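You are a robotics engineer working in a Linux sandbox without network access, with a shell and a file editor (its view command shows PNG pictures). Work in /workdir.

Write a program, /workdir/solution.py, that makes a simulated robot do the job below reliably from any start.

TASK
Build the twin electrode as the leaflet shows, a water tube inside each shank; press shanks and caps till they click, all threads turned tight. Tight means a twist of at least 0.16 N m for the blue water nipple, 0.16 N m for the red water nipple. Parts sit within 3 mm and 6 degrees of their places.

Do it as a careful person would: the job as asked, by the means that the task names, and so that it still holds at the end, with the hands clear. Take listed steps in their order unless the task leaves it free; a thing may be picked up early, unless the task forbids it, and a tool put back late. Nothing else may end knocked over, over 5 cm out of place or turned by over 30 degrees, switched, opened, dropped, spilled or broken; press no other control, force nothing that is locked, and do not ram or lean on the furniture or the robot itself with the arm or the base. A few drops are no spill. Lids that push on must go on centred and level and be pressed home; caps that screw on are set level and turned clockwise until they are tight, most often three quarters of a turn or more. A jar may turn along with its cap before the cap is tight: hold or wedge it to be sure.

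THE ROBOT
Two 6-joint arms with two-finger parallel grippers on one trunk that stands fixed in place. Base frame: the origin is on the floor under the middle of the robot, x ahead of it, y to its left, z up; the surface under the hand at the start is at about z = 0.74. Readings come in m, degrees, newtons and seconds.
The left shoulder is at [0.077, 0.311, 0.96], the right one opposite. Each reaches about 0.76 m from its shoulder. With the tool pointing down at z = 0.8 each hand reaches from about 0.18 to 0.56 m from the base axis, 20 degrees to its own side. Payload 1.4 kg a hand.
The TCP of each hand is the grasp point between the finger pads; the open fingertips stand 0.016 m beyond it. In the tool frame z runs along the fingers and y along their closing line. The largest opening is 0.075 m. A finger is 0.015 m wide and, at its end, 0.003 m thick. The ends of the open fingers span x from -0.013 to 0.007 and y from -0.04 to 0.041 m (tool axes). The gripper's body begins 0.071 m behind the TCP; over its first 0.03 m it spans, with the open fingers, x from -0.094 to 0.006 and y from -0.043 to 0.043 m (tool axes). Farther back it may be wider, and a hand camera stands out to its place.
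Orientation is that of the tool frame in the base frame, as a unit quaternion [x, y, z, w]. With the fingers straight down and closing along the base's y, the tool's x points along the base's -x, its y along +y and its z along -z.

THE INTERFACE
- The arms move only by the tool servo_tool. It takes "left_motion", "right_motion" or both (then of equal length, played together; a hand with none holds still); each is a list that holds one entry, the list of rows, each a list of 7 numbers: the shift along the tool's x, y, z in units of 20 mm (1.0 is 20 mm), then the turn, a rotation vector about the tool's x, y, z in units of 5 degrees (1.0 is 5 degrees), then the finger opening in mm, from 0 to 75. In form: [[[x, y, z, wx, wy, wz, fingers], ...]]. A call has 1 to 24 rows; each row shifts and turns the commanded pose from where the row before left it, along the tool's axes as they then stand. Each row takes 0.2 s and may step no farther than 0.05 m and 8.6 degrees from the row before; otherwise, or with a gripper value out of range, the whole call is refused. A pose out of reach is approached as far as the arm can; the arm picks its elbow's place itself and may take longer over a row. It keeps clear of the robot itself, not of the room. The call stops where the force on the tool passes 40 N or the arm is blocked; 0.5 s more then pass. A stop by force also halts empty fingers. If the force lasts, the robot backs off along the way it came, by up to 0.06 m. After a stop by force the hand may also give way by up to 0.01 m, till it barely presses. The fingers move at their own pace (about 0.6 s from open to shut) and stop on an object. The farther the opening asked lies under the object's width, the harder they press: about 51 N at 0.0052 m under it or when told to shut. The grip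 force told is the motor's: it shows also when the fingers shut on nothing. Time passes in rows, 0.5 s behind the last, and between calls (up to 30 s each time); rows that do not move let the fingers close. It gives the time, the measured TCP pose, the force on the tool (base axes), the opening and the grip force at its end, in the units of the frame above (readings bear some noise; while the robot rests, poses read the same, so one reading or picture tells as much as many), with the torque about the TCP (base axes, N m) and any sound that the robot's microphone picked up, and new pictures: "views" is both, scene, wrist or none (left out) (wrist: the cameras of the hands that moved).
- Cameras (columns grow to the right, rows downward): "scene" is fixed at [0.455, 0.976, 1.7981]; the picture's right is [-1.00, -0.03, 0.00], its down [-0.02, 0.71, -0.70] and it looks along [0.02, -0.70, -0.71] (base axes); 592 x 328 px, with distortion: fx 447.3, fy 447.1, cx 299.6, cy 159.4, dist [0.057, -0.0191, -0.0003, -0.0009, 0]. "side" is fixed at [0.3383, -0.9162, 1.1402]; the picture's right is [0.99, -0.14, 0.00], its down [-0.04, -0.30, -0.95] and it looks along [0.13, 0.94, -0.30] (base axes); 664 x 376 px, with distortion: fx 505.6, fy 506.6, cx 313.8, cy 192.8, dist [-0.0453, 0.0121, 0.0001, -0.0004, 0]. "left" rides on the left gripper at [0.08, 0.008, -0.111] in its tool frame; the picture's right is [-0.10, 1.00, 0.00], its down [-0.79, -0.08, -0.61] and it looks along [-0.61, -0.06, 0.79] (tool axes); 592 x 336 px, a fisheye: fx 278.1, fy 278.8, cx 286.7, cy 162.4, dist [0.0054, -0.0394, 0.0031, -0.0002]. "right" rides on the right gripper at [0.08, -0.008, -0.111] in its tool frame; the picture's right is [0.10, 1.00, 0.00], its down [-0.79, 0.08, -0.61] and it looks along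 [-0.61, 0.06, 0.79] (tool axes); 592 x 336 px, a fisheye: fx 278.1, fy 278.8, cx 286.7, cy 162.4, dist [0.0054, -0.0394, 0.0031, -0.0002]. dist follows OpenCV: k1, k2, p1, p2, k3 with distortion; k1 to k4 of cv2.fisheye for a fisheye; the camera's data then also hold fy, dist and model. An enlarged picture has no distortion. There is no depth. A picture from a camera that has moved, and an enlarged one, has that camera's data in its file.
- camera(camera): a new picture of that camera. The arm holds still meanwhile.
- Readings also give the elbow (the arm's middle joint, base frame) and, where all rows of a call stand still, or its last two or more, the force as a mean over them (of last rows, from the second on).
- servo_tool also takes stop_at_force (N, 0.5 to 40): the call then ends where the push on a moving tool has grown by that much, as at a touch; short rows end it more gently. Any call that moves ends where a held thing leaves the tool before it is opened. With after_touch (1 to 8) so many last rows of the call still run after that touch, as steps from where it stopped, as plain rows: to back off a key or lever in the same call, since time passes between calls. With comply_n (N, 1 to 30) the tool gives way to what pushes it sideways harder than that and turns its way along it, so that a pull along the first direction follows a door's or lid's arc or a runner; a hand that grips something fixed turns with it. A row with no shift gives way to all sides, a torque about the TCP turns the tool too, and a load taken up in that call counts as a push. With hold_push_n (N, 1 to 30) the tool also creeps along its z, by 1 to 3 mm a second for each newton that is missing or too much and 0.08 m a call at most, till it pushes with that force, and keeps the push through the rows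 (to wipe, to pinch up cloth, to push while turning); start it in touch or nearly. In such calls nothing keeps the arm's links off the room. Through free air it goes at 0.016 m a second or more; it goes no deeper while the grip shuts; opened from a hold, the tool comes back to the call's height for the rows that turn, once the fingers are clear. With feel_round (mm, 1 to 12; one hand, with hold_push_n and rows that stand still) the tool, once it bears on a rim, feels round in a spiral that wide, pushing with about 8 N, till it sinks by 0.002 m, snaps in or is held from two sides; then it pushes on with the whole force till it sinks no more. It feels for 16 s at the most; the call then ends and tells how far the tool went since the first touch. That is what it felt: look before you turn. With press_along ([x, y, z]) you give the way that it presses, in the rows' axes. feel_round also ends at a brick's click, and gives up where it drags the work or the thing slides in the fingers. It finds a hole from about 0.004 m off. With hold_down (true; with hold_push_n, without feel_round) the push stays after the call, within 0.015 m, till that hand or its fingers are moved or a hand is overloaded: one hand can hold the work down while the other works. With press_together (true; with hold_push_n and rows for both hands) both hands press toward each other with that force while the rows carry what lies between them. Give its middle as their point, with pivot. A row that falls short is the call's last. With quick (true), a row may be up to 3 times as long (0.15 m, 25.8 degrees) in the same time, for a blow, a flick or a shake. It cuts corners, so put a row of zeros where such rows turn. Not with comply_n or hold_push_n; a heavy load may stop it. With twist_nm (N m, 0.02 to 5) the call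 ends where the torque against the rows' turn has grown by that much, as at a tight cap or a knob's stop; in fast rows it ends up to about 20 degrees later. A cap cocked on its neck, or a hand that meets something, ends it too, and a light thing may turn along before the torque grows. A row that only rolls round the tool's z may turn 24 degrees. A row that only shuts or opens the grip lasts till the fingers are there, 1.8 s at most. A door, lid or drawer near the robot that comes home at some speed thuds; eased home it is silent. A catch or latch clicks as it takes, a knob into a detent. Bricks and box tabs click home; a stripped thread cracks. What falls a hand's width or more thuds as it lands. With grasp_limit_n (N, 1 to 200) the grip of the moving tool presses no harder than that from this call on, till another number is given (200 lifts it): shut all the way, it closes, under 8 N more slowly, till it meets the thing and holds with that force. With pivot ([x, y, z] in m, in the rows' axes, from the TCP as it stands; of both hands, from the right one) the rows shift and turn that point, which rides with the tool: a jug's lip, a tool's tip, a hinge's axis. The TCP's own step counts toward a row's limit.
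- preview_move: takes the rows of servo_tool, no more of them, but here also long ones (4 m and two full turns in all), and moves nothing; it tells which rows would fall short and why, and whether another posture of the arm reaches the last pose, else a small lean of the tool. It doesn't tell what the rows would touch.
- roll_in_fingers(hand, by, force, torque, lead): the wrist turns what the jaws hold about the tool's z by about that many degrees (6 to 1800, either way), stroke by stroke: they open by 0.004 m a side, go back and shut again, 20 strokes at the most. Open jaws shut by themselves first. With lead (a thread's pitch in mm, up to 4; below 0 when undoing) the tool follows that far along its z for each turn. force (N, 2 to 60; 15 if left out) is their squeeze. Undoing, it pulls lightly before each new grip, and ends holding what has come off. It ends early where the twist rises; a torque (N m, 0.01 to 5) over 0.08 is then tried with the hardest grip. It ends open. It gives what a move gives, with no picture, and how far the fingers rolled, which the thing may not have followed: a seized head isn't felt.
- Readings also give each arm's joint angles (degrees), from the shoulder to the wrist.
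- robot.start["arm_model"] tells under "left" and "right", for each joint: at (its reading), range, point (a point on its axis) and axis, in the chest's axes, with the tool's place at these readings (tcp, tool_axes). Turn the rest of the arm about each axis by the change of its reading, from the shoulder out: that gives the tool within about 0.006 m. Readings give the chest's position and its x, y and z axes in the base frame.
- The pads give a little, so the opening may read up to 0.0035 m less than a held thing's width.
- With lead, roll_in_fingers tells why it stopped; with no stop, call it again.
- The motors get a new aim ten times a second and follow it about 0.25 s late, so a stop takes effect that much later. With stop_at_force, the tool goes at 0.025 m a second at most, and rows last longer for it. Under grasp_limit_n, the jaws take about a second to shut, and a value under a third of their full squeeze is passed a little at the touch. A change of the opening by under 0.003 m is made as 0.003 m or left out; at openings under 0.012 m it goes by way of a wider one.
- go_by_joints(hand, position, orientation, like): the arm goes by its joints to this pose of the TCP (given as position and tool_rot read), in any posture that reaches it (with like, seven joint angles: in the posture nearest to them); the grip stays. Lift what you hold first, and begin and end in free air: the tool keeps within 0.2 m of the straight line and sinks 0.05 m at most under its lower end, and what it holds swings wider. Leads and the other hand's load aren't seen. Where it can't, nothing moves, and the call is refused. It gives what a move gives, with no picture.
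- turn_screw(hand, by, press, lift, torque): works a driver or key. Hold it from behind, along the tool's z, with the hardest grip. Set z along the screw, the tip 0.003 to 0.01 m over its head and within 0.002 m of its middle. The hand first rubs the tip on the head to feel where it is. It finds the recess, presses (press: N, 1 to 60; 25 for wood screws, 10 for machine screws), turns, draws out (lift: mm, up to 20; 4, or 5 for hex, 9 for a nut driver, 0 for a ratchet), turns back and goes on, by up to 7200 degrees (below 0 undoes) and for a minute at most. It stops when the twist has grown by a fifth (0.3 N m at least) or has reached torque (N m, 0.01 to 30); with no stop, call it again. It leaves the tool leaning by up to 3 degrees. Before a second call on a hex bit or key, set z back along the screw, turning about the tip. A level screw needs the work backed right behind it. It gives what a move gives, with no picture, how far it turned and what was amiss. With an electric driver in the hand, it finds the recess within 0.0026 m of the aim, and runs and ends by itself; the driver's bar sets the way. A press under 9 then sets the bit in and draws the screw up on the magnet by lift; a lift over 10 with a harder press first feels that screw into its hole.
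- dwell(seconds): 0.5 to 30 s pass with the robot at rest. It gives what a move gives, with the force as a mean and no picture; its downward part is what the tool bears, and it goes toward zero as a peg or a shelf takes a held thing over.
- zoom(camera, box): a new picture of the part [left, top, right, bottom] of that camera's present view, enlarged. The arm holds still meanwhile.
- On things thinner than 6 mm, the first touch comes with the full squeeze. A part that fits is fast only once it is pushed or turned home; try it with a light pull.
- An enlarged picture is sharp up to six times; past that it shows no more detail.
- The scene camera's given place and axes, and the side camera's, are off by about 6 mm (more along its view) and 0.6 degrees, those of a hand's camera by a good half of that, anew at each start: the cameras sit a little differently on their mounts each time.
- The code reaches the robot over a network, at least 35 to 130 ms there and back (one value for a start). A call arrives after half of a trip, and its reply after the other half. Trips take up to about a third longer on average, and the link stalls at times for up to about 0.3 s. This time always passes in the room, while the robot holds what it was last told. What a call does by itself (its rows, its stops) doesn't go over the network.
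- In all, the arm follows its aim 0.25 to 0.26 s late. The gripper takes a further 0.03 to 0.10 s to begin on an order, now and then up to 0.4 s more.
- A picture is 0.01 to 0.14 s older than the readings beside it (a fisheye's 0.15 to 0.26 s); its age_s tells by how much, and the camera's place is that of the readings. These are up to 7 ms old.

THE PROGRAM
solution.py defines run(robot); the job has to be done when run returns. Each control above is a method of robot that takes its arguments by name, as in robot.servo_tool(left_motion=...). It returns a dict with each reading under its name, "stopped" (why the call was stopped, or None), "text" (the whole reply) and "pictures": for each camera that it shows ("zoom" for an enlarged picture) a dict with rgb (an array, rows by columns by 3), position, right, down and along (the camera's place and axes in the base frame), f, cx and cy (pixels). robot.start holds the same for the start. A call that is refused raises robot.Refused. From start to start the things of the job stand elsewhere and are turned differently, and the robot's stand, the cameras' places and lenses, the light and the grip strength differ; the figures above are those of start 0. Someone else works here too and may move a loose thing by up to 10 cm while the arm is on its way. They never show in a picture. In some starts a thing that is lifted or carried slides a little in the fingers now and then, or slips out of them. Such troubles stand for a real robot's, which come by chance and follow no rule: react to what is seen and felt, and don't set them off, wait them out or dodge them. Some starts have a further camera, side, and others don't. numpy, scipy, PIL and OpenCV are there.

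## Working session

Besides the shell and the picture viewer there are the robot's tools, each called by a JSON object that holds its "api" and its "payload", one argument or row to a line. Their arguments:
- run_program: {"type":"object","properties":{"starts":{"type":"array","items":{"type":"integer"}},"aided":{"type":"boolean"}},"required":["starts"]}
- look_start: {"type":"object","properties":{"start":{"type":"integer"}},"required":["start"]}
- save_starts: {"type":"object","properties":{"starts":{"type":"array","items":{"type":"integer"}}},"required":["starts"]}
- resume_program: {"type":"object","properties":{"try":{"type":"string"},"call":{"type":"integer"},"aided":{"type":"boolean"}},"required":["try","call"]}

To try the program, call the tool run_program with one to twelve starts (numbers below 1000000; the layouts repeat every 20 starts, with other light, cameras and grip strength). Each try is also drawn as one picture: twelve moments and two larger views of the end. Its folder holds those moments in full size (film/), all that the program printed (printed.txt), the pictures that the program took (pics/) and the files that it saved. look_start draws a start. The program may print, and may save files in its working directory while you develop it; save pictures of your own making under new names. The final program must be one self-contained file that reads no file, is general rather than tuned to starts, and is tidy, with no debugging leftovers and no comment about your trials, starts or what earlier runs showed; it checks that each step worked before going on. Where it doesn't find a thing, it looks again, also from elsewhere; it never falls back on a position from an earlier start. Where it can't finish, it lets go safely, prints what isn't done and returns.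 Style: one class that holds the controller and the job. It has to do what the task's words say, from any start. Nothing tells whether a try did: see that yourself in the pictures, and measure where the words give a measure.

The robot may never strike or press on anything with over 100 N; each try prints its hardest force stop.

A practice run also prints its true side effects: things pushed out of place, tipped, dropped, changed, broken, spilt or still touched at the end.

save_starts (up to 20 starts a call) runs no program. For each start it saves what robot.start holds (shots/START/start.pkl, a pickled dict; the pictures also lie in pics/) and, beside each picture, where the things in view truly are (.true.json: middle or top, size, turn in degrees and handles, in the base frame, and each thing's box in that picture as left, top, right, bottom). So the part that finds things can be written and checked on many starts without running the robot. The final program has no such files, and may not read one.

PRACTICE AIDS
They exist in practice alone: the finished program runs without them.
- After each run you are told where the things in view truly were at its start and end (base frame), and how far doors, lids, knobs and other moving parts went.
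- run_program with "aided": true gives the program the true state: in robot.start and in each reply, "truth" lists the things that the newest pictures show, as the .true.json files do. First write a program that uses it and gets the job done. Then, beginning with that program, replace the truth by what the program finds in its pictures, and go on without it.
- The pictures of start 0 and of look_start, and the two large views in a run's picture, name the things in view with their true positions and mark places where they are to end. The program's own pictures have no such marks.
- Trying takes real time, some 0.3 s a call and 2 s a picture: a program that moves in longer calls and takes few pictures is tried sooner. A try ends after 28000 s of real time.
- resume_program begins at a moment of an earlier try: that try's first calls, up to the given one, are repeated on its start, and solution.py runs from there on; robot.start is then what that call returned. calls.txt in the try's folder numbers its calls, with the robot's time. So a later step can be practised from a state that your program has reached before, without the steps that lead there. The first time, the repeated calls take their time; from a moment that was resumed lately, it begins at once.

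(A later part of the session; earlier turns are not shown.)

```bash
cd /workdir; cat src/20_see.py src/25_calibrate.py
```

```text
    # ------------------------------------------------------------------ pictures

    @staticmethod
    def given_pose(picture):
        left, _, right = np.linalg.svd(np.array([picture['right'], picture['down'], picture['along']], float).T)
        given = pose(np.multiply(picture['position'], 1000) - TABLE)
        given[:3, :3] = left @ right
        return given

    def camera_pose(self, name, tool=None):
        """Where a camera truly is; for a hand's camera, with the tool at this pose or as it stands."""
        camera = self.cameras[name]
        if tool is None:
            tool = self.arms[name].pose if name in HANDS else pose()
        return tool @ camera.mount @ pose(camera.error[:3], camera.error[3:])

    def through_lens(self, name, points):
        """The pixels of a camera's plain picture for points in its frame."""
        lens = self.cameras[name].lens
        matrix = np.array([[lens['f'], 0, lens['cx']], [0, lens.get('fy', lens['f']), lens['cy']], [0, 0, 1.0]])
        project = cv2.fisheye.projectPoints if lens.get('model') == 'fisheye' else cv2.projectPoints
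        terms = np.array(lens.get('dist', np.zeros(4)), float)
        return project(np.array(points, float).reshape(-1, 1, 3), np.zeros(3), np.zeros(3), matrix, terms)[0][:, 0]

    def look(self, name, target, radius):
        """An enlarged picture of the ball with this radius round a target."""
        point = apply(inverse(self.camera_pose(name)), target)
        point[2] = max(point[2], 0.3 * np.linalg.norm(point))
        lens = self.cameras[name].lens
        size = np.array(lens['rgb'].shape[1::-1])
        half = max(lens['f'] * radius / np.linalg.norm(point), 50 if name in HANDS else size[1] / 12)
        half = min(half, size[1] / 2) * (np.ones(2) if name in HANDS else size / size[1])
        middle = np.clip(self.through_lens(name, point)[0], half, size - half)
        reply = self.robot.zoom(camera=name, box=[int(edge) for edge in (*(middle - half), *(middle + half))])
        return self.view_of(name, reply['pictures']['zoom'])

    def view_of(self, name, picture):
        """A picture with its camera's best known pose and with the hands as they stand in it."""
        angles = None
        if name in HANDS:
            angles = self.angles_for(self.arms[name], self.given_pose(picture) @ inverse(self.cameras[name].mount))
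        tools = {hand: self.tool_at(arm, angles + arm.offsets) if hand == name else arm.pose
                 for hand, arm in self.arms.items()}
        lab = cv2.cvtColor(picture['rgb'].astype(np.float32) / 255, cv2.COLOR_RGB2Lab) * np.float32([0.8, 1, 1])
        return Record(camera=name, rgb=picture['rgb'], lab=cv2.GaussianBlur(lab, (0, 0), 0.8), f=picture['f'],
                      centre=np.array([picture['cx'], picture['cy']]), angles=angles,
                      pose=self.camera_pose(name, tools.get(name)),
                      hands=[Record(shape=self.hand_shape(self.arms[hand].width), pose=tools[hand]) for hand in HANDS],
                      balls=np.vstack([self.arm_balls(arm, arm.angles)[:6] for arm in self.arms.values()]))

    @staticmethod
    def pixels(view, points):
        """Where points of the world lie in a view."""
        seen = apply(inverse(view.pose), points)
        return seen[..., :2] / np.maximum(seen[..., 2:], 1.0) * view.f + view.centre

    @staticmethod
    def on_level(view, pixels, height):
        """The points at a height that some pixels of a view show."""
        flat = (np.asarray(pixels, float) - view.centre) / view.f
        rays = np.concatenate([flat, np.ones_like(flat[..., :1])], axis=-1) @ view.pose[:3, :3].T
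        return view.pose[:3, 3] + rays * (height - view.pose[2, 3]) / np.minimum(rays[..., 2:], -1e-3)

    @staticmethod
    def behind(eye, points, thing, margin):
        """Which points a thing, grown by a margin, hides from an eye."""
        back, shape = inverse(thing.pose), thing.shape
        eye, points = apply(back, eye), apply(back, points)
        near = np.linalg.norm(np.cross(unit(points - eye), shape.centre - eye), axis=1) < shape.radius + margin + 1
        hidden = np.zeros(len(points), bool)
        if near.any():
            height = points[near] @ shape.planes[:, :3].T + shape.planes[:, 3] - margin
            rise = (eye - points[near]) @ shape.planes[:, :3].T
            crossing = -height / np.where(np.abs(rise) < 1e-9, 1e-9, rise)
            enters = np.maximum.reduceat(np.where(rise < 0, crossing, 0), shape.starts, axis=1)
            leaves = np.minimum.reduceat(np.where(rise < 0, 1, crossing), shape.starts, axis=1)
            hidden[near] = ((np.maximum(enters, 0) < leaves) & (leaves < 1)).any(axis=1)
        return hidden

    def in_sight(self, eye, points, hands, balls, things):
        """Which points an eye sees past the hands, the arms and some things."""
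        rays = points - eye
        along = np.clip((balls[:, :3] - eye) @ rays.T / (rays ** 2).sum(1), 0, 1)
        seen = (np.linalg.norm(eye + along[..., None] * rays - balls[:, None, :3], axis=2) > balls[:, 3:]).all(axis=0)
        for hand in hands:
            seen &= ~self.behind(eye, points, hand, 0.8)
        for thing in things:
            seen &= ~self.behind(eye, points, thing, -0.3)
        return seen

    def edges(self, view, thing):
        """The points of a thing's edges that a view shows, with their pixels and the normals there."""
        shape, eye = thing.shape, view.pose[:3, 3]
        facing = (shape.normals * (apply(inverse(thing.pose), eye) - shape.points)[:, None]).sum(2) > 0
        index = np.flatnonzero(shape.sharp & ((facing[:, 0] != facing[:, 1]) | shape.crease & facing.any(axis=1)))
        points = apply(thing.pose, shape.points[index])
        pixels = self.pixels(view, points)
        keep = ((pixels > 3) & (pixels < np.array(view.lab.shape[1::-1]) - 4)).all(axis=1)
        if keep.any():
            hands, others = ([item for item in items if item is not thing] for items in (view.hands, self.things()))
            keep[keep] = self.in_sight(eye, points[keep], hands, view.balls, [thing] + others)
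        index, points, pixels = index[keep], points[keep], pixels[keep]
        along = unit(self.pixels(view, points + 0.1 * shape.tangents[index] @ thing.pose[:3, :3].T) - pixels)
        return shape.points[index], pixels, along[:, ::-1] * (-1, 1)

    @staticmethod
    def search(view, pixels, normals, reach, turns, scales=(1,)):
        """Shifts and turns an outline to where the picture has most edges of the same directions."""
        step = 4 if reach > 30 else 2
        small = cv2.resize(view.lab, None, fx=1 / step, fy=1 / step, interpolation=cv2.INTER_AREA)
        dx, dy = (cv2.Sobel(small, cv2.CV_32F, *order) / 8 for order in ((1, 0), (0, 1)))
        xx, yy, xy = (dx * dx).sum(2), (dy * dy).sum(2), (dx * dy).sum(2)
        strength, direction = 1 - 3 / (np.sqrt(xx + yy) + 3), 0.5 * np.arctan2(2 * xy, xx - yy)
        span = int(reach / step)
        maps = [np.pad(cv2.GaussianBlur(strength * np.cos(direction - k * np.pi / 12) ** 8, (0, 0), 1.0), 2 * span + 1,
                       constant_values=0.1) for k in range(12)]
        middle, best, found = pixels.mean(0), -1, pixels
        for turn, scale in itertools.product(turns, scales):
            moved = (pixels - middle) @ pose(turn=(0, 0, turn))[:2, :2].T * scale + middle
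            bins = np.round((np.arctan2(normals[:, 1], normals[:, 0]) + turn * RAD) * 12 / np.pi).astype(int) % 12
            cells = np.clip(np.round((moved + 0.5) / step - 0.5), -span, np.add(small.shape[1::-1], span - 1))
            score = sum(maps[k][y:y + 2 * span + 1, x:x + 2 * span + 1]
                        for k, (x, y) in zip(bins, cells.astype(int) + span + 1))
            if score.max() > best:
                best = score.max()
                found = moved + step * (np.array(np.unravel_index(score.argmax(), score.shape))[::-1] - span)
        return found

    @staticmethod
    def match(view, pixels, normals, reach):
        """For each pixel the best edge within reach along its normal, and how clear that edge is (0 to 1)."""
        step = 0.5 if reach < 8 else 1.0
        offsets = np.arange(-reach - 1, reach + 1.01, step)
        line = pixels[:, None] + offsets[:, None] * normals[:, None]
        profile = sum(cv2.remap(view.lab, (line + side * normals[:, None, ::-1] * (1, -1)).astype(np.float32), None,
                                cv2.INTER_LINEAR, borderMode=cv2.BORDER_REPLICATE) for side in (-1.5, 0, 1.5)) / 3
        slope = np.linalg.norm(profile[:, 2:] - profile[:, :-2], axis=2) / (2 * step)
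        before, peak, after, offsets = slope[:, :-2], slope[:, 1:-1], slope[:, 2:], offsets[2:-2]
        merit = ((peak >= before) & (peak > after)) * peak / (peak + 3) * np.exp(-0.5 * (offsets / reach) ** 2)
        at = np.arange(len(pixels)), merit.argmax(1)
        curve = np.minimum(before[at] - 2 * peak[at] + after[at], -1e-6)
        shift = offsets[at[1]] + step * np.clip(0.5 * (before[at] - after[at]) / curve, -1, 1)
        return pixels + shift[:, None] * normals, (merit[at] > 0) * np.clip((peak[at] - 0.6) / 2.5, 0, 1)

    def adjust(self, loose, links):
        """Moves views and things, each held back by its spread, so that points come to lie on their pixel lines."""
        column = {id(item): slice(6 * k, 6 * k + 6) for k, item in enumerate(loose)}
        spread = np.concatenate([item.spread for item in loose])
        for _ in range(4):
            matrix, pull = np.diag(spread ** -2.0), np.concatenate([item.moved for item in loose]) / spread ** 2
            for view, thing, points, normals, targets, weights, scale in links:
                relative = inverse(view.pose) @ thing.pose
                seen = apply(relative, points)
                flat = seen[:, :2] / seen[:, 2:]
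                miss = ((flat * view.f + view.centre - targets) * normals).sum(1)
                slope = view.f / seen[:, 2:] * np.c_[normals, -(normals * flat).sum(1)]
                rows = np.zeros((len(points), len(spread)))
                if id(view) in column:
                    rows[:, column[id(view)]] = -np.c_[slope, np.cross(seen, slope) * RAD]
                if id(thing) in column:
                    local = slope @ relative[:3, :3]
                    rows[:, column[id(thing)]] = np.c_[local, np.cross(points - thing.shape.centre, local) * RAD]
                trust = weights / (scale * (1 + (miss / scale) ** 2)) ** 2
                matrix += rows.T @ (rows * trust[:, None])
                pull += rows.T @ (trust * miss)
            change = np.linalg.solve(matrix, pull)
            for item in loose:
                item.moved = item.moved - change[column[id(item)]]
                pivot = item.shape.centre if hasattr(item, 'shape') else np.zeros(3)
                item.pose = item.guess @ about(pivot, item.moved[:3], item.moved[3:])

    @staticmethod
    def loosen(item, shift, turn):
        """Lets a view or a thing move from its present pose, by about so much along and about its own axes."""
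        item.guess, item.moved = item.pose, np.zeros(6)
        item.spread = np.r_[np.ones(3) * shift, np.ones(3) * turn]
        return item

    def snap(self, loose, views, thing, reach, turns, scales=(1,)):
        """Brings a thing's outline roughly onto its picture in each view; reach is in mm."""
        links = []
        for view in views:
            points, pixels, normals = self.edges(view, thing)
            if len(points) >= 8:
                every = slice(None, None, 1 + len(points) // 200)
                points, pixels, normals = points[every], pixels[every], normals[every]
                span = reach * view.f / np.linalg.norm(apply(thing.pose, points.mean(0)) - view.pose[:3, 3])
                found = self.search(view, pixels, normals, min(span, 140), turns, scales)
                links += [(view, thing, points, np.tile(axis, (len(points), 1)), found, 8, 40) for axis in np.eye(2)]
        self.adjust(loose, links)

    def refine(self, loose, views, things, reaches=(10, 6, 4, 3, 2)):
        """Fits the things' edges to the pictures. Returns, by view and thing, the share of edge points that fit."""
        shares = np.zeros((len(views), len(things)))
        for reach in reaches:
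            links = []
            for at in np.ndindex(shares.shape):
                view, thing = views[at[0]], things[at[1]]
                points, pixels, normals = self.edges(view, thing)
                if len(points):
                    slop = 0.3 * view.f / np.linalg.norm(apply(thing.pose, points.mean(0)) - view.pose[:3, 3])
                    targets, weights = self.match(view, pixels, normals, reach + slop)
                    links.append((view, thing, points, normals, targets, weights, (reach + slop) / 2 + 0.3))
                    fits = np.abs(((targets - pixels) * normals).sum(1)) < 0.8 + slop
                    shares[at] = weights[fits].sum() / max(len(points), 12)
            self.adjust(loose, links)
        return shares

    # ------------------------------------------------------------------ the holder as a yardstick

    def viewpoint(self, arm, target, heading, dip, distance, off_axis=22):
        """The tool pose whose camera sees a target from a distance, looking along heading and dip (0 is down)."""
        tool = leaning((0, 0, 0), heading, dip - off_axis)
        eye = target - leaning((0, 0, 0), heading, dip)[:3, 2] * distance
        return pose(eye - self.camera_pose(arm.name, tool)[:3, 3]) @ tool

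    def outward(self, arm, place):
        """The heading from an arm's shoulder to a place."""
        return bearing(np.subtract(place, SHOULDERS[arm.name]))

    def find_holder(self):
        """Finds the orange block in a picture of a fixed camera."""
        for name in [name for name in self.cameras if name not in HANDS]:
            view = self.look(name, (450, 100, 0), 1000)
            grid = np.stack(np.meshgrid(np.arange(100, 900, 4), np.arange(-700, 800, 4), 46), axis=-1)[:, :, 0]
            plan = cv2.remap(view.lab, self.pixels(view, grid).astype(np.float32), None, cv2.INTER_LINEAR)
            orange = ((plan[..., 1] > 12) & (plan[..., 2] > 10)).astype(np.float32)
            x, y = np.mgrid[-160:161:4, -160:161:4][::-1]
            best, found = 0, None
            for yaw in range(-90, 90, 4):
                across = np.abs(x * math.cos(yaw * RAD) + y * math.sin(yaw * RAD))
                along = np.abs(y * math.cos(yaw * RAD) - x * math.sin(yaw * RAD))
                inner, outer = (across < 30) & (along < 115), (across < 55) & (along < 140)
                score = cv2.filter2D(orange, -1, np.float32(inner / inner.sum() - (outer & ~inner) / (outer & ~inner).sum()))
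                if score.max() > best:
                    best, found = score.max(), pose(grid.reshape(-1, 3)[score.argmax()] * (1, 1, 0), (0, 0, yaw))
            if best < 0.4:
                continue
            if found[:2, 0] @ found[:2, 3] < 0:
                found = found @ pose(turn=(0, 0, 180))
            self.holder.pose = found
            view = self.look(name, apply(found, (0, 0, 30)), 130)
            loose = [self.loosen(self.holder, (15, 15, 0.01), (0.01, 0.01, 5)), self.loosen(view, 3, 0.1)]
            self.snap(loose, [view], self.holder, 30, (-6, -3, 0, 3, 6))
            if self.refine(loose, [view], [self.holder], (12, 8, 5, 3, 2))[0, 0] > 0.4:
                return
        raise RuntimeError('the holder is not found')

    def sight_holder(self, name, reach):
        """Takes a picture of the holder and learns from it where the camera truly is."""
        view = self.look(name, apply(self.holder.pose, (0, 0, 30)), 150)
        guess, best, found = view.pose, 0, None
        for scale in (1, 0.95, 1.05):
            view.pose = guess
            loose = [self.loosen(view, 10, 3)]
            self.snap(loose, [view], self.holder, reach, (-6, -3, 0, 3, 6), (scale,))
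            self.snap(loose, [view], self.holder, 10, (-1, 0, 1), (0.98, 1, 1.02))
            share = self.refine(loose, [view], [self.holder], (16, 12, 8, 5, 3, 2))[0, 0]
            if share > best:
                best, found = share, view.pose
            if best > 0.75:
                break
        if best < 0.5:
            return None
        self.sightings.append(Record(camera=name, angles=view.angles, relative=inverse(self.holder.pose) @ found))
        if name in HANDS:
            view.pose = guess
            self.sight_fingers(view)
        self.calibrate()
        view.pose = self.holder.pose @ self.sightings[-1].relative
        return view

    def sight_fingers(self, view):
        """Learns from the outline of the open fingers where the TCP lies before the hand's camera."""
        hand, guess = view.hands[HANDS.index(view.camera)], view.pose
        for scale in (1, 0.97, 1.03, 0.94, 1.06):
            view.pose = guess
            loose = [self.loosen(view, 4, 0.3)]
            self.snap(loose, [view], hand, 9, (0,), (scale - 0.01, scale + 0.01))
            if len(self.edges(view, hand)[0]) > 90 and self.refine(loose, [view], [hand])[0, 0] > 0.7:
                self.cameras[view.camera].tcps.append(apply(inverse(view.pose), hand.pose[:3, 3]))
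                return

    def calibrate(self):
        """Finds the holder's pose, the joints' offsets and the cameras' errors that explain all sightings."""
        names = list(self.cameras)
        arms = list(self.arms.values())
        spread = np.r_[[100, 100, 30], [1.0, 1.0, 1.5, 2.5, 2.5, 2.5] * 2,
                       np.ravel([[3] * 3 + [0.35] * 3 if name in HANDS else [6] * 3 + [0.6] * 3 for name in names])]
        centre = self.holder.pose

        def misses(values):
            self.holder.pose = centre @ pose((*values[:2], 0), (0, 0, values[2]))
            for arm, offsets in zip(arms, values[3:15].reshape(2, 6)):
                arm.offsets = offsets.copy()
            for name, error in zip(names, values[15:].reshape(-1, 6)):
                self.cameras[name].error = error.copy()
            result = [values / spread]
            for sighting in self.sightings:
                arm = self.arms.get(sighting.camera)
                tool = self.tool_at(arm, sighting.angles + arm.offsets) if arm else None
                miss = inverse(self.holder.pose) @ self.camera_pose(sighting.camera, tool) @ inverse(sighting.relative)
                near = np.r_[miss[:3, 3] / 1.0, turn_of(miss) / 0.3] * (1.0 if arm else 0.5)
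                result.append(near / (1 + (near @ near) / 16) ** 0.25)
            for name in HANDS:
                if self.cameras[name].tcps:
                    tcp = inverse(self.camera_pose(name, pose()))[:3, 3]
                    result.append((tcp - np.median(self.cameras[name].tcps, axis=0)) / 0.4)
            return np.concatenate(result)

        values = np.r_[0, 0, 0, np.ravel([arm.offsets for arm in arms]),
                       np.ravel([self.cameras[name].error for name in names])]
        misses(least_squares(misses, values, x_scale=spread, ftol=1e-4, max_nfev=15).x)
        for arm in arms:
            arm.angles = self.angles_for(arm, arm.reading) + arm.offsets
            arm.pose = self.tool_at(arm, arm.angles)

    def calibrate_arm(self, arm):
        """Looks at the holder from several sides, to learn how the arm's readings differ from the truth."""
        target = apply(self.holder.pose, (0, 0, 30))
        outward = self.outward(arm, target)
        good = []
        for turn, dip in ((0, 50), (35, 40), (25, 72), (-25, 70), (-35, 40), (0, 25), (15, 55), (-15, 55)):
            for less, distance in itertools.product((1, 0.6, 0.3), (300, 340, 390, 450, 520, 600)):
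                tool = self.viewpoint(arm, target, outward + turn * less, dip, distance)
                if (tool[2, 3] > 150 and self.slack(arm, tool) > 2 and self.camera_pose(arm.name, tool)[2, 3] > 165
                        and self.clearance(self.obstacles(arm), tool, 75, arm=arm) > 35):
                    self.travel(arm, tool)
                    self.grip(arm, 75)
                    view = self.sight_holder(arm.name, 25 if len(good) > 1 else 70)
                    good += [view] if view else []
                    break
            if len(good) == 6:
                break
        if len(good) < 3:
            raise RuntimeError(f'the {arm.name} camera does not make out the holder')
        self.rest(arm)
        return good
```

```bash
cd /workdir; cat src/30_find.py src/40_plan.py
```

```text
    # ------------------------------------------------------------------ finding the loose things

    @staticmethod
    def colours(rgb):
        """For each colour of the job, how well each pixel fits it. The green table sets the white balance."""
        logs = np.log(cv2.GaussianBlur(rgb.astype(np.float32), (0, 0), 0.7) + 8)
        green = (logs[..., 1] > logs[..., 0] + 0.15) & (logs[..., 1] > logs[..., 2] + 0.03)
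        logs -= np.median(logs[green], axis=0) if green.mean() > 0.03 else np.float32([4.65, 4.99, 4.79])
        tones = np.dstack([logs[..., 0] - logs[..., 1], logs[..., 2] - logs[..., 1], logs[..., 1]])
        return {name: sum(np.exp(-0.5 * (((tones - np.float32(mean)) / np.float32(spread)) ** 2).sum(2))
                          / np.float32(16 * np.prod(spread) * len(shades)) for mean, spread in shades)
                for name, shades in SHADES.items()}

    def paint(self, view, shape, place, canvas, corner=(0, 0), floor=0.0):
        """Fills what a shape covers in a view, each piece with its number from 1 on."""
        pieces = [apply(place, corners) for _, corners in shape.pieces]
        depths = [apply(inverse(view.pose), corners)[:, 2] for corners in pieces]
        for index in np.argsort([-depth.mean() for depth in depths]):
            if depths[index].min() > 15:
                pixels = self.pixels(view, np.maximum(pieces[index], (-np.inf, -np.inf, floor))) - corner
                cv2.fillConvexPoly(canvas, cv2.convexHull(np.int32(pixels * 4)), int(index) + 1, shift=2)
        return canvas

    def evidence(self, view):
        """A reduced copy of a view, with maps of how much each pixel speaks for each colour of a loose thing."""
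        height, width = view.rgb.shape[:2]
        middle = self.on_level(view, (width / 2, height / 2), 0)
        grain = min(np.linalg.norm(middle - view.pose[:3, 3]), 1500) / view.f
        scale = min(1.0, grain / 0.7)
        rgb = cv2.resize(view.rgb, None, fx=scale, fy=scale, interpolation=cv2.INTER_AREA)
        small = Record(pose=view.pose, f=view.f * scale, centre=(view.centre + 0.5) * scale - 0.5, grain=grain / scale)
        fits = self.colours(rgb)
        veiled, fixed = np.zeros((2, *rgb.shape[:2]), np.uint8)
        for hand in view.hands:
            self.paint(small, hand.shape, hand.pose, veiled)
        for ball in view.balls:
            depth = apply(inverse(view.pose), ball[:3])[2]
            if depth > 2 * ball[3]:
                cv2.circle(veiled, np.int32(self.pixels(small, ball[:3])), int(ball[3] * small.f / depth), 1, -1)
        for thing in [self.holder, self.trunk] + [part for part in self.parts if part.state != 'loose']:
            self.paint(small, thing.shape, thing.pose, fixed)
        small.veiled, small.fixed = (cv2.dilate(mask, np.ones((5, 5))) > 0 for mask in (veiled, fixed))
        small.table = fits['table'] > 0.5 * sum(fit for name, fit in fits.items() if name != 'table') + 0.01
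        small.maps = {}
        for name, fit in fits.items():
            rival = fits['table'] + 0.15 * np.max([other for key, other in fits.items() if key != name], axis=0)
            weight = np.clip(np.log((fit + 0.02) / (rival + 0.02)), -1.5, 2.0)
            small.maps[name] = np.float32(np.where(small.veiled, 0, np.where(small.fixed, -0.1, weight)))
        return small

    @staticmethod
    def resting_pose(part, place, heading, tilt):
        """A part's pose on the table with its middle over a place, its axis swung by tilt toward heading."""
        turn = pose(turn=(0, 0, heading)) @ pose(turn=(0, tilt, 0))
        lowest = min(apply(turn, corners)[:, 2].min() for _, corners in part.shape.pieces)
        return pose((*(place - apply(turn, part.shape.centre))[:2], -lowest)) @ turn

    def try_pose(self, small, part, place, slide, floor=0.0):
        """Slides a part's picture by up to slide pixels to where the colours speak for it most."""
        outline = self.pixels(small, apply(place, part.shape.skin))
        corner = np.floor(outline.min(0)).astype(int) - 1
        size = np.ceil(outline.max(0)).astype(int) + 2 - corner
        if size.max() > 500:
            return Record(score=0.0)
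        labels = self.paint(small, part.shape, place, np.zeros(size[::-1], np.uint8), corner, floor)
        names = [colour for colour, _ in part.shape.pieces]
        shift = np.float32([[1, 0, slide[0] - corner[0]], [0, 1, slide[1] - corner[1]]])
        score = sum(cv2.matchTemplate(cv2.warpAffine(small.maps[name], shift, size + 2 * slide, flags=cv2.INTER_NEAREST),
                                      np.float32([0] + [n == name for n in names])[labels], cv2.TM_CCORR)
                    for name in sorted(set(names)))
        step = np.array(np.unravel_index(score.argmax(), score.shape))[::-1] - slide
        middle = apply(place, part.shape.centre)
        moved = self.on_level(small, self.pixels(small, middle) + step, middle[2]) - middle
        return Record(part=part, pose=pose(moved) @ place, score=float(score.max()), floor=floor)

    def candidates(self, small, part, known):
        """The best pose of a part at each patch of its colour; known keeps what was worked out before."""
        patches = cv2.morphologyEx(np.uint8(small.maps[part.colour] > 0.7), cv2.MORPH_OPEN, np.ones((3, 3)))
        patches = cv2.morphologyEx(patches, cv2.MORPH_CLOSE, np.ones((3, 3)))
        for left, top, width, height, area in cv2.connectedComponentsWithStats(patches)[2][1:]:
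            key = part.model, left, top, width, height, area
            if key not in known:
                known[key] = Record(score=0.0)
                place = self.on_level(small, (left + width / 2, top + height / 2), part.width / 2)
                pixel = np.linalg.norm(place - small.pose[:3, 3]) / small.f
                around = np.s_[max(0, top - 10):top + height + 10, max(0, left - 10):left + width + 10]
                if (0.08 < area * pixel ** 2 / part.area < 8 and small.table[around].mean() > 0.08
                        and min(np.linalg.norm(place - shoulder) for shoulder in SHOULDERS.values()) < 850):
                    slide = np.int32(np.maximum((width, height), part.shape.radius / pixel) * 0.55)
                    step = min(15, round(400 / part.shape.radius))
                    poses = [self.resting_pose(part, place, heading, tilt) for tilt in part.tilts
                             for heading in range(0, 360 if tilt else 180 if part.kind == 'block' else 1, step)]
                    known[key] = max((self.try_pose(small, part, at, slide) for at in poses), key=lambda f: f.score)
            yield known[key]

    def detect(self, view):
        """The loose things in a view: always the one that explains most of what is still unexplained."""
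        small = self.evidence(view)
        models = {part.model: part for part in self.blocks + self.parts if part.state == 'loose'}
        found, known = [], {}
        for _ in range(20):
            options = [option for part in models.values() for option in self.candidates(small, part, known)]
            best = max(options, key=lambda option: option.score, default=None)
            if best is None or best.score * small.grain ** 2 < 60:
                break
            covered = self.judge(small, best)
            best.score = 0.0
            if best.quality and best.part.kind == 'block':
                foot = best.pose @ pose((0, 0, 4))
                tubes = [self.try_pose(small, part, foot, np.int32([3, 3]), 21) for part in models.values()
                         if part.kind == 'tube']
                tube = max(tubes, key=lambda option: option.score, default=None)
                if tube and tube.score * small.grain ** 2 > 60:
                    covered |= self.judge(small, tube)
                    tube.pose, tube.quality = foot, min(tube.whole, best.quality)
                    found.append(tube)
            if best.plausible:
                found.append(best)
                small.fixed |= covered
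                for weights in small.maps.values():
                    weights[covered] = -0.1
        return [item for item in found if item.quality > 0], small

    def judge(self, small, option):
        """Rates a pose by how well it is filled, set off from the table and in full view; returns what it covers."""
        margin = 30
        size = np.add(small.table.shape, 2 * margin)
        labels = self.paint(small, option.part.shape, option.pose, np.zeros(size, np.uint8), (-margin, -margin),
                            option.floor)
        distance = cv2.distanceTransform(np.uint8(labels == 0), cv2.DIST_L2, 3) * small.grain
        open_view, table, fixed = (np.pad(mask, margin) for mask in (~small.veiled, small.table, small.fixed))
        body, rim = labels > 0, (distance > 2.5) & (distance < 7)
        shown = (body & open_view & ~fixed).sum()
        filled = option.score / max(shown, 1)
        apart = (rim & table).sum() / max((rim & open_view & ~fixed).sum(), 1)
        option.whole = float(open_view[distance < 3].mean() > 0.97)
        option.plausible = filled > 0.6 and apart > 0.55
        option.quality = option.plausible * option.whole * min(filled, 1.5) * (shown / body.sum()) ** 2
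        return (distance < 2.5)[margin:-margin, margin:-margin]


    # ------------------------------------------------------------------ choosing grips

    def upright(self, part, height):
        """A part's pose over its hole, with its lower end at a height."""
        return self.holder.pose @ pose((0, HOLES[part.hole], height))

    @staticmethod
    def hover(part):
        """The height from which a part is lowered into its place."""
        return max(part.gates[0], HOLDER_TOP) + 20

    def strain(self, arm, *tools):
        """A cost that rises as the joints near their ends at any of some poses, or of some arrays of poses."""
        slack = np.min([self.slack(arm, tool) for tool in tools], axis=0)
        return np.where(slack > 2, 20 / (np.abs(slack) + 1), np.inf)

    def crowding(self, room, tool, opening, least=1):
        """A cost that rises as the open hand, coming along its axis to a pose, nears an obstacle."""
        gap = self.clearance(room, tool, opening)
        if gap > least:
            gap = min(gap + 2, *(self.clearance(room, tool @ pose((0, 0, -back)), opening) for back in (18, APPROACH)))
        return 8 / gap if gap > 1 else 16 - 8 * gap if gap > least else math.inf

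    def holds_from(self, arm, part, tools, costs, tilts):
        """The holds within reach among tool poses whose TCP is on a part's axis, drawn back to clear the table."""
        rise = tools[:, 2]
        lowest = rise[:, 3] + 16 * rise[:, 2] - 6 * np.abs(rise[:, 0]) - (part.width / 2 + 5) * np.abs(rise[:, 1])
        depths = np.maximum(part.depth, (1.2 - lowest) / np.maximum(-rise[:, 2], 0.1))
        tools = tools.copy()
        tools[:, :3, 3] -= depths[:, None] * tools[:, :3, 2]
        costs = (costs + 0.3 * (depths - part.depth) + 5 * np.abs(rise[:, 1])
                 + self.strain(arm, tools, tools @ pose((0, 0, -APPROACH)), pose((0, 0, 15)) @ tools))
        usable = (costs < np.inf) & (depths < 15.5) & (rise[:, 2] < -0.5)
        return [Record(arm=arm, tool=tools[k], cost=costs[k], tilt=tilts[k], depth=depths[k])
                for k in np.flatnonzero(usable)]

    def square_holds(self, arm, part, place):
        """The holds that shut squarely on a part at a pose."""
        tilts = np.tile(TILTS, 24)
        tools = place @ pose((0, 0, part.hold)) @ euler('ZY', range(0, 360, 15), 180 - np.array(TILTS))
        tools = tools @ pose((PAD, 0, 0))
        return self.holds_from(arm, part, tools, ((tilts - 18) / 50) ** 2, tilts)

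    def rough_holds(self, arm, part):
        """The holds that are good enough to shift a part; the fingers may turn it as they shut."""
        axis, holds = part.pose[:3, 2], []
        turns = euler('ZYZ', bearing(axis) + np.arange(0, 360, 12), 180 - np.r_[-24, -12, 0, 10, 18:55:3],
                      (0, -15, 15, -30, 30, -45, 45, -65, 65, -90, 90))
        skews = np.arcsin(np.minimum(1, np.abs(turns[:, :3, 1] @ axis))) / RAD
        most = 25 if abs(axis[2]) > 0.9 else 60 if part.length > 60 else 90
        for height in (part.hold, part.length - 16, 10) if part.kind == 'shank' else (part.hold,):
            costs = np.where(skews <= most, np.minimum(skews / 15, 4), np.inf) + 1.5 * (height != part.hold)
            holds += self.holds_from(arm, part, pose(apply(part.pose, (0, 0, height))) @ turns, costs, skews)
        return holds

    def best_hold(self, part, place, holds):
        """The cheapest of some holds once the surroundings are counted in, with the opening that suits them."""
        rooms = {name: self.obstacles(arm, [part]) for name, arm in self.arms.items()}
        best = Record(total=math.inf)
        for hold in sorted(holds, key=lambda hold: hold.cost):
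            if hold.cost + 2.5 > best.total:
                break
            if self.clearance(rooms[hold.arm.name], hold.tool, part.width + 6) < 1:
                continue
            skin = apply(inverse(hold.tool) @ place, part.shape.skin)
            for opening in np.minimum(part.width + np.array([6, 11, 18, 30, 45]), 75):
                play = min(self.distance(self.hand_shape(opening), skin + (0, 0, back)) for back in (0, 10))
                if play > 2:
                    total = hold.cost + 12 / min(play, 9) + self.crowding(rooms[hold.arm.name], hold.tool, opening)
                    if total < best.total:
                        best, hold.total, hold.opening = hold, total, opening
                    if total == math.inf or play > 8:
                        break
        return best

    def watching(self, arm, part, tools):
        """The best tool pose for the other hand's camera while an arm holds a part at some tool poses, with its cost."""
        other, gates = self.other(arm), tools[1:-1]
        balls = [self.arm_balls(arm, self.angles_for(arm, tool)) for tool in tools]
        room, things = self.obstacles(other, [part]), [thing for thing in self.things() if thing is not part]
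        room.balls = np.vstack(balls)
        heights = np.maximum(part.gates, HOLDER_TOP + 5)
        target = self.upright(part, heights.mean() + 8)[:3, 3]
        points = [apply(self.upright(part, height), turned((-4, 14), (4, 14), (12, 14), (22, 14), sides=8))
                  for height in heights]
        first, options = unit(target - self.camera_pose(arm.name, gates[0])[:3, 3]), []
        for turn, dip, distance in itertools.product(range(-105, 106, 15), (48, 61, 74), (220, 270, 330, 400, 480, 570)):
            tool = self.viewpoint(other, target, self.outward(other, target) + turn, dip, distance, 20)
            eye = self.camera_pose(other.name, tool)[:3, 3]
            options.append((self.strain(other, tool) + distance / 150 + 6 * (unit(target - eye) @ first) ** 2, tool, eye))
        best = Record(cost=14.0, tool=None)
        for cost, tool, eye in sorted(options, key=lambda option: option[0]):
            for held, near, rim in zip(gates, balls[1:], points):
                if cost < best.cost:
                    hand = Record(shape=self.hand_shape(part.width), pose=held)
                    cost += 14 / len(gates) * (1 - self.in_sight(eye, rim, [hand], near[:6], things).mean())
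            if cost < best.cost and self.clearance(room, tool, 75, arm=other) > 25:
                best = Record(cost=cost, tool=tool)
        return best

    def setting(self, arm, part, in_hand, watched=False):
        """The best way to set in a part that is held like this: its cost, the part's turn and the watcher's pose."""
        room, turns = self.obstacles(arm, [part]), np.arange(0, 360, 10)
        heights = self.hover(part), *np.add(part.gates, 3), part.seat + 6 * (part.kind == 'nipple')
        tools = np.array([self.upright(part, height) @ euler('ZY', turns, [0]) @ inverse(in_hand) for height in heights])
        costs, best = self.strain(arm, *tools, tools[-1] @ pose((0, 0, -APPROACH))), Record(cost=math.inf)
        for k in np.argsort(costs):
            if costs[k] + 0.5 >= best.cost:
                break
            cost = costs[k] + max(self.crowding(room, tool, part.width + 10, 1 - 4 * watched) for tool in tools[:, k])
            if cost < best.cost:
                watcher = self.watching(arm, part, tools[:, k]) if watched else Record(cost=0.0, tool=None)
                if cost + max(watcher.cost - 2.5, 0) < best.cost:
                    best = Record(cost=cost + max(watcher.cost - 2.5, 0), turn=turns[k], watcher=watcher)
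        return best

    def useful_holds(self, part, place, known):
        """The holds of a part at a pose with which it can also be set in; known keeps the costs of setting in."""
        holds = [hold for arm in self.arms.values() for hold in self.square_holds(arm, part, place)]
        for hold in holds:
            key = hold.arm.name, hold.tilt, round(hold.depth / 2)
            if key not in known:
                known[key] = self.setting(hold.arm, part, inverse(hold.tool) @ place).cost
            hold.cost += known[key]
        return [hold for hold in holds if hold.cost < math.inf]

    def free_spots(self, part):
        """Places before the holder where a part can lie in any direction, each with a cost."""
        room = self.obstacles(self.arms['left'], [part])
        spots = apply(self.holder.pose, list(itertools.product(range(-240, -79, 32), range(-360, 361, 40), [0])))
        gaps = [np.linalg.norm(spot[:2] - room.points[:, :2], axis=1).min() - part.length / 2 for spot in spots]
        return [(spot, 20 / (gap - 15)) for spot, gap in zip(spots, gaps) if gap > 20 and spot[0] > 220]

    def better_place(self, part, hold, known):
        """The tool pose at which to lay down a held part so that it can then be taken and set in, or None."""
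        arm, middle = hold.arm, apply(part.pose, part.shape.centre) * (1, 1, 0)
        across = np.cross(hold.tool[:3, 1], (0, 0, 1))
        heading = bearing(across * (1 if across @ part.pose[:3, 2] > 0 else -1))
        tilt = 0 if part.pose[2, 2] > 0.9 else max(part.tilts[0], 90)
        options = []
        for (spot, cost), turn in itertools.product(self.free_spots(part), range(-180, 180, 30)):
            tool = about(middle, spot - middle, (0, 0, turn)) @ hold.tool
            cost += np.linalg.norm(spot - middle) / 250 + self.strain(arm, tool, tool @ pose((0, 0, -APPROACH)))
            if cost < math.inf:
                place = self.resting_pose(part, spot, heading + turn, tilt)
                onward = min((option.cost for option in self.useful_holds(part, place, known)), default=20)
                options.append((cost + onward, tool, place))
        room, best, found = self.obstacles(arm, [part]), math.inf, None
        for cost, tool, place in sorted(options, key=lambda option: option[0])[:150]:
            cost += self.crowding(room, tool, hold.opening + 6) if cost + 3 < best else math.inf
            if cost + 2 < best:
                onward = self.best_hold(part, place, self.useful_holds(part, place, known))
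                cost += min(onward.total - onward.cost, 10) if onward.total < math.inf else 10
                best, found = (cost, tool) if cost < best else (best, found)
        return found

    def plan(self, part):
        """How to take a part: a hold, whose stage says where to lay it down first if it can't go straight in."""
        known = {}
        hold = self.best_hold(part, part.pose, self.useful_holds(part, part.pose, known))
        hold.stage = None
        if hold.total > 14:
            holds = [hold for arm in self.arms.values() for hold in self.rough_holds(arm, part)]
            rough = self.best_hold(part, part.pose, holds)
            if rough.total < hold.total - 4:
                rough.stage = self.better_place(part, rough, known)
                hold = hold if rough.stage is None else rough
        return hold
```

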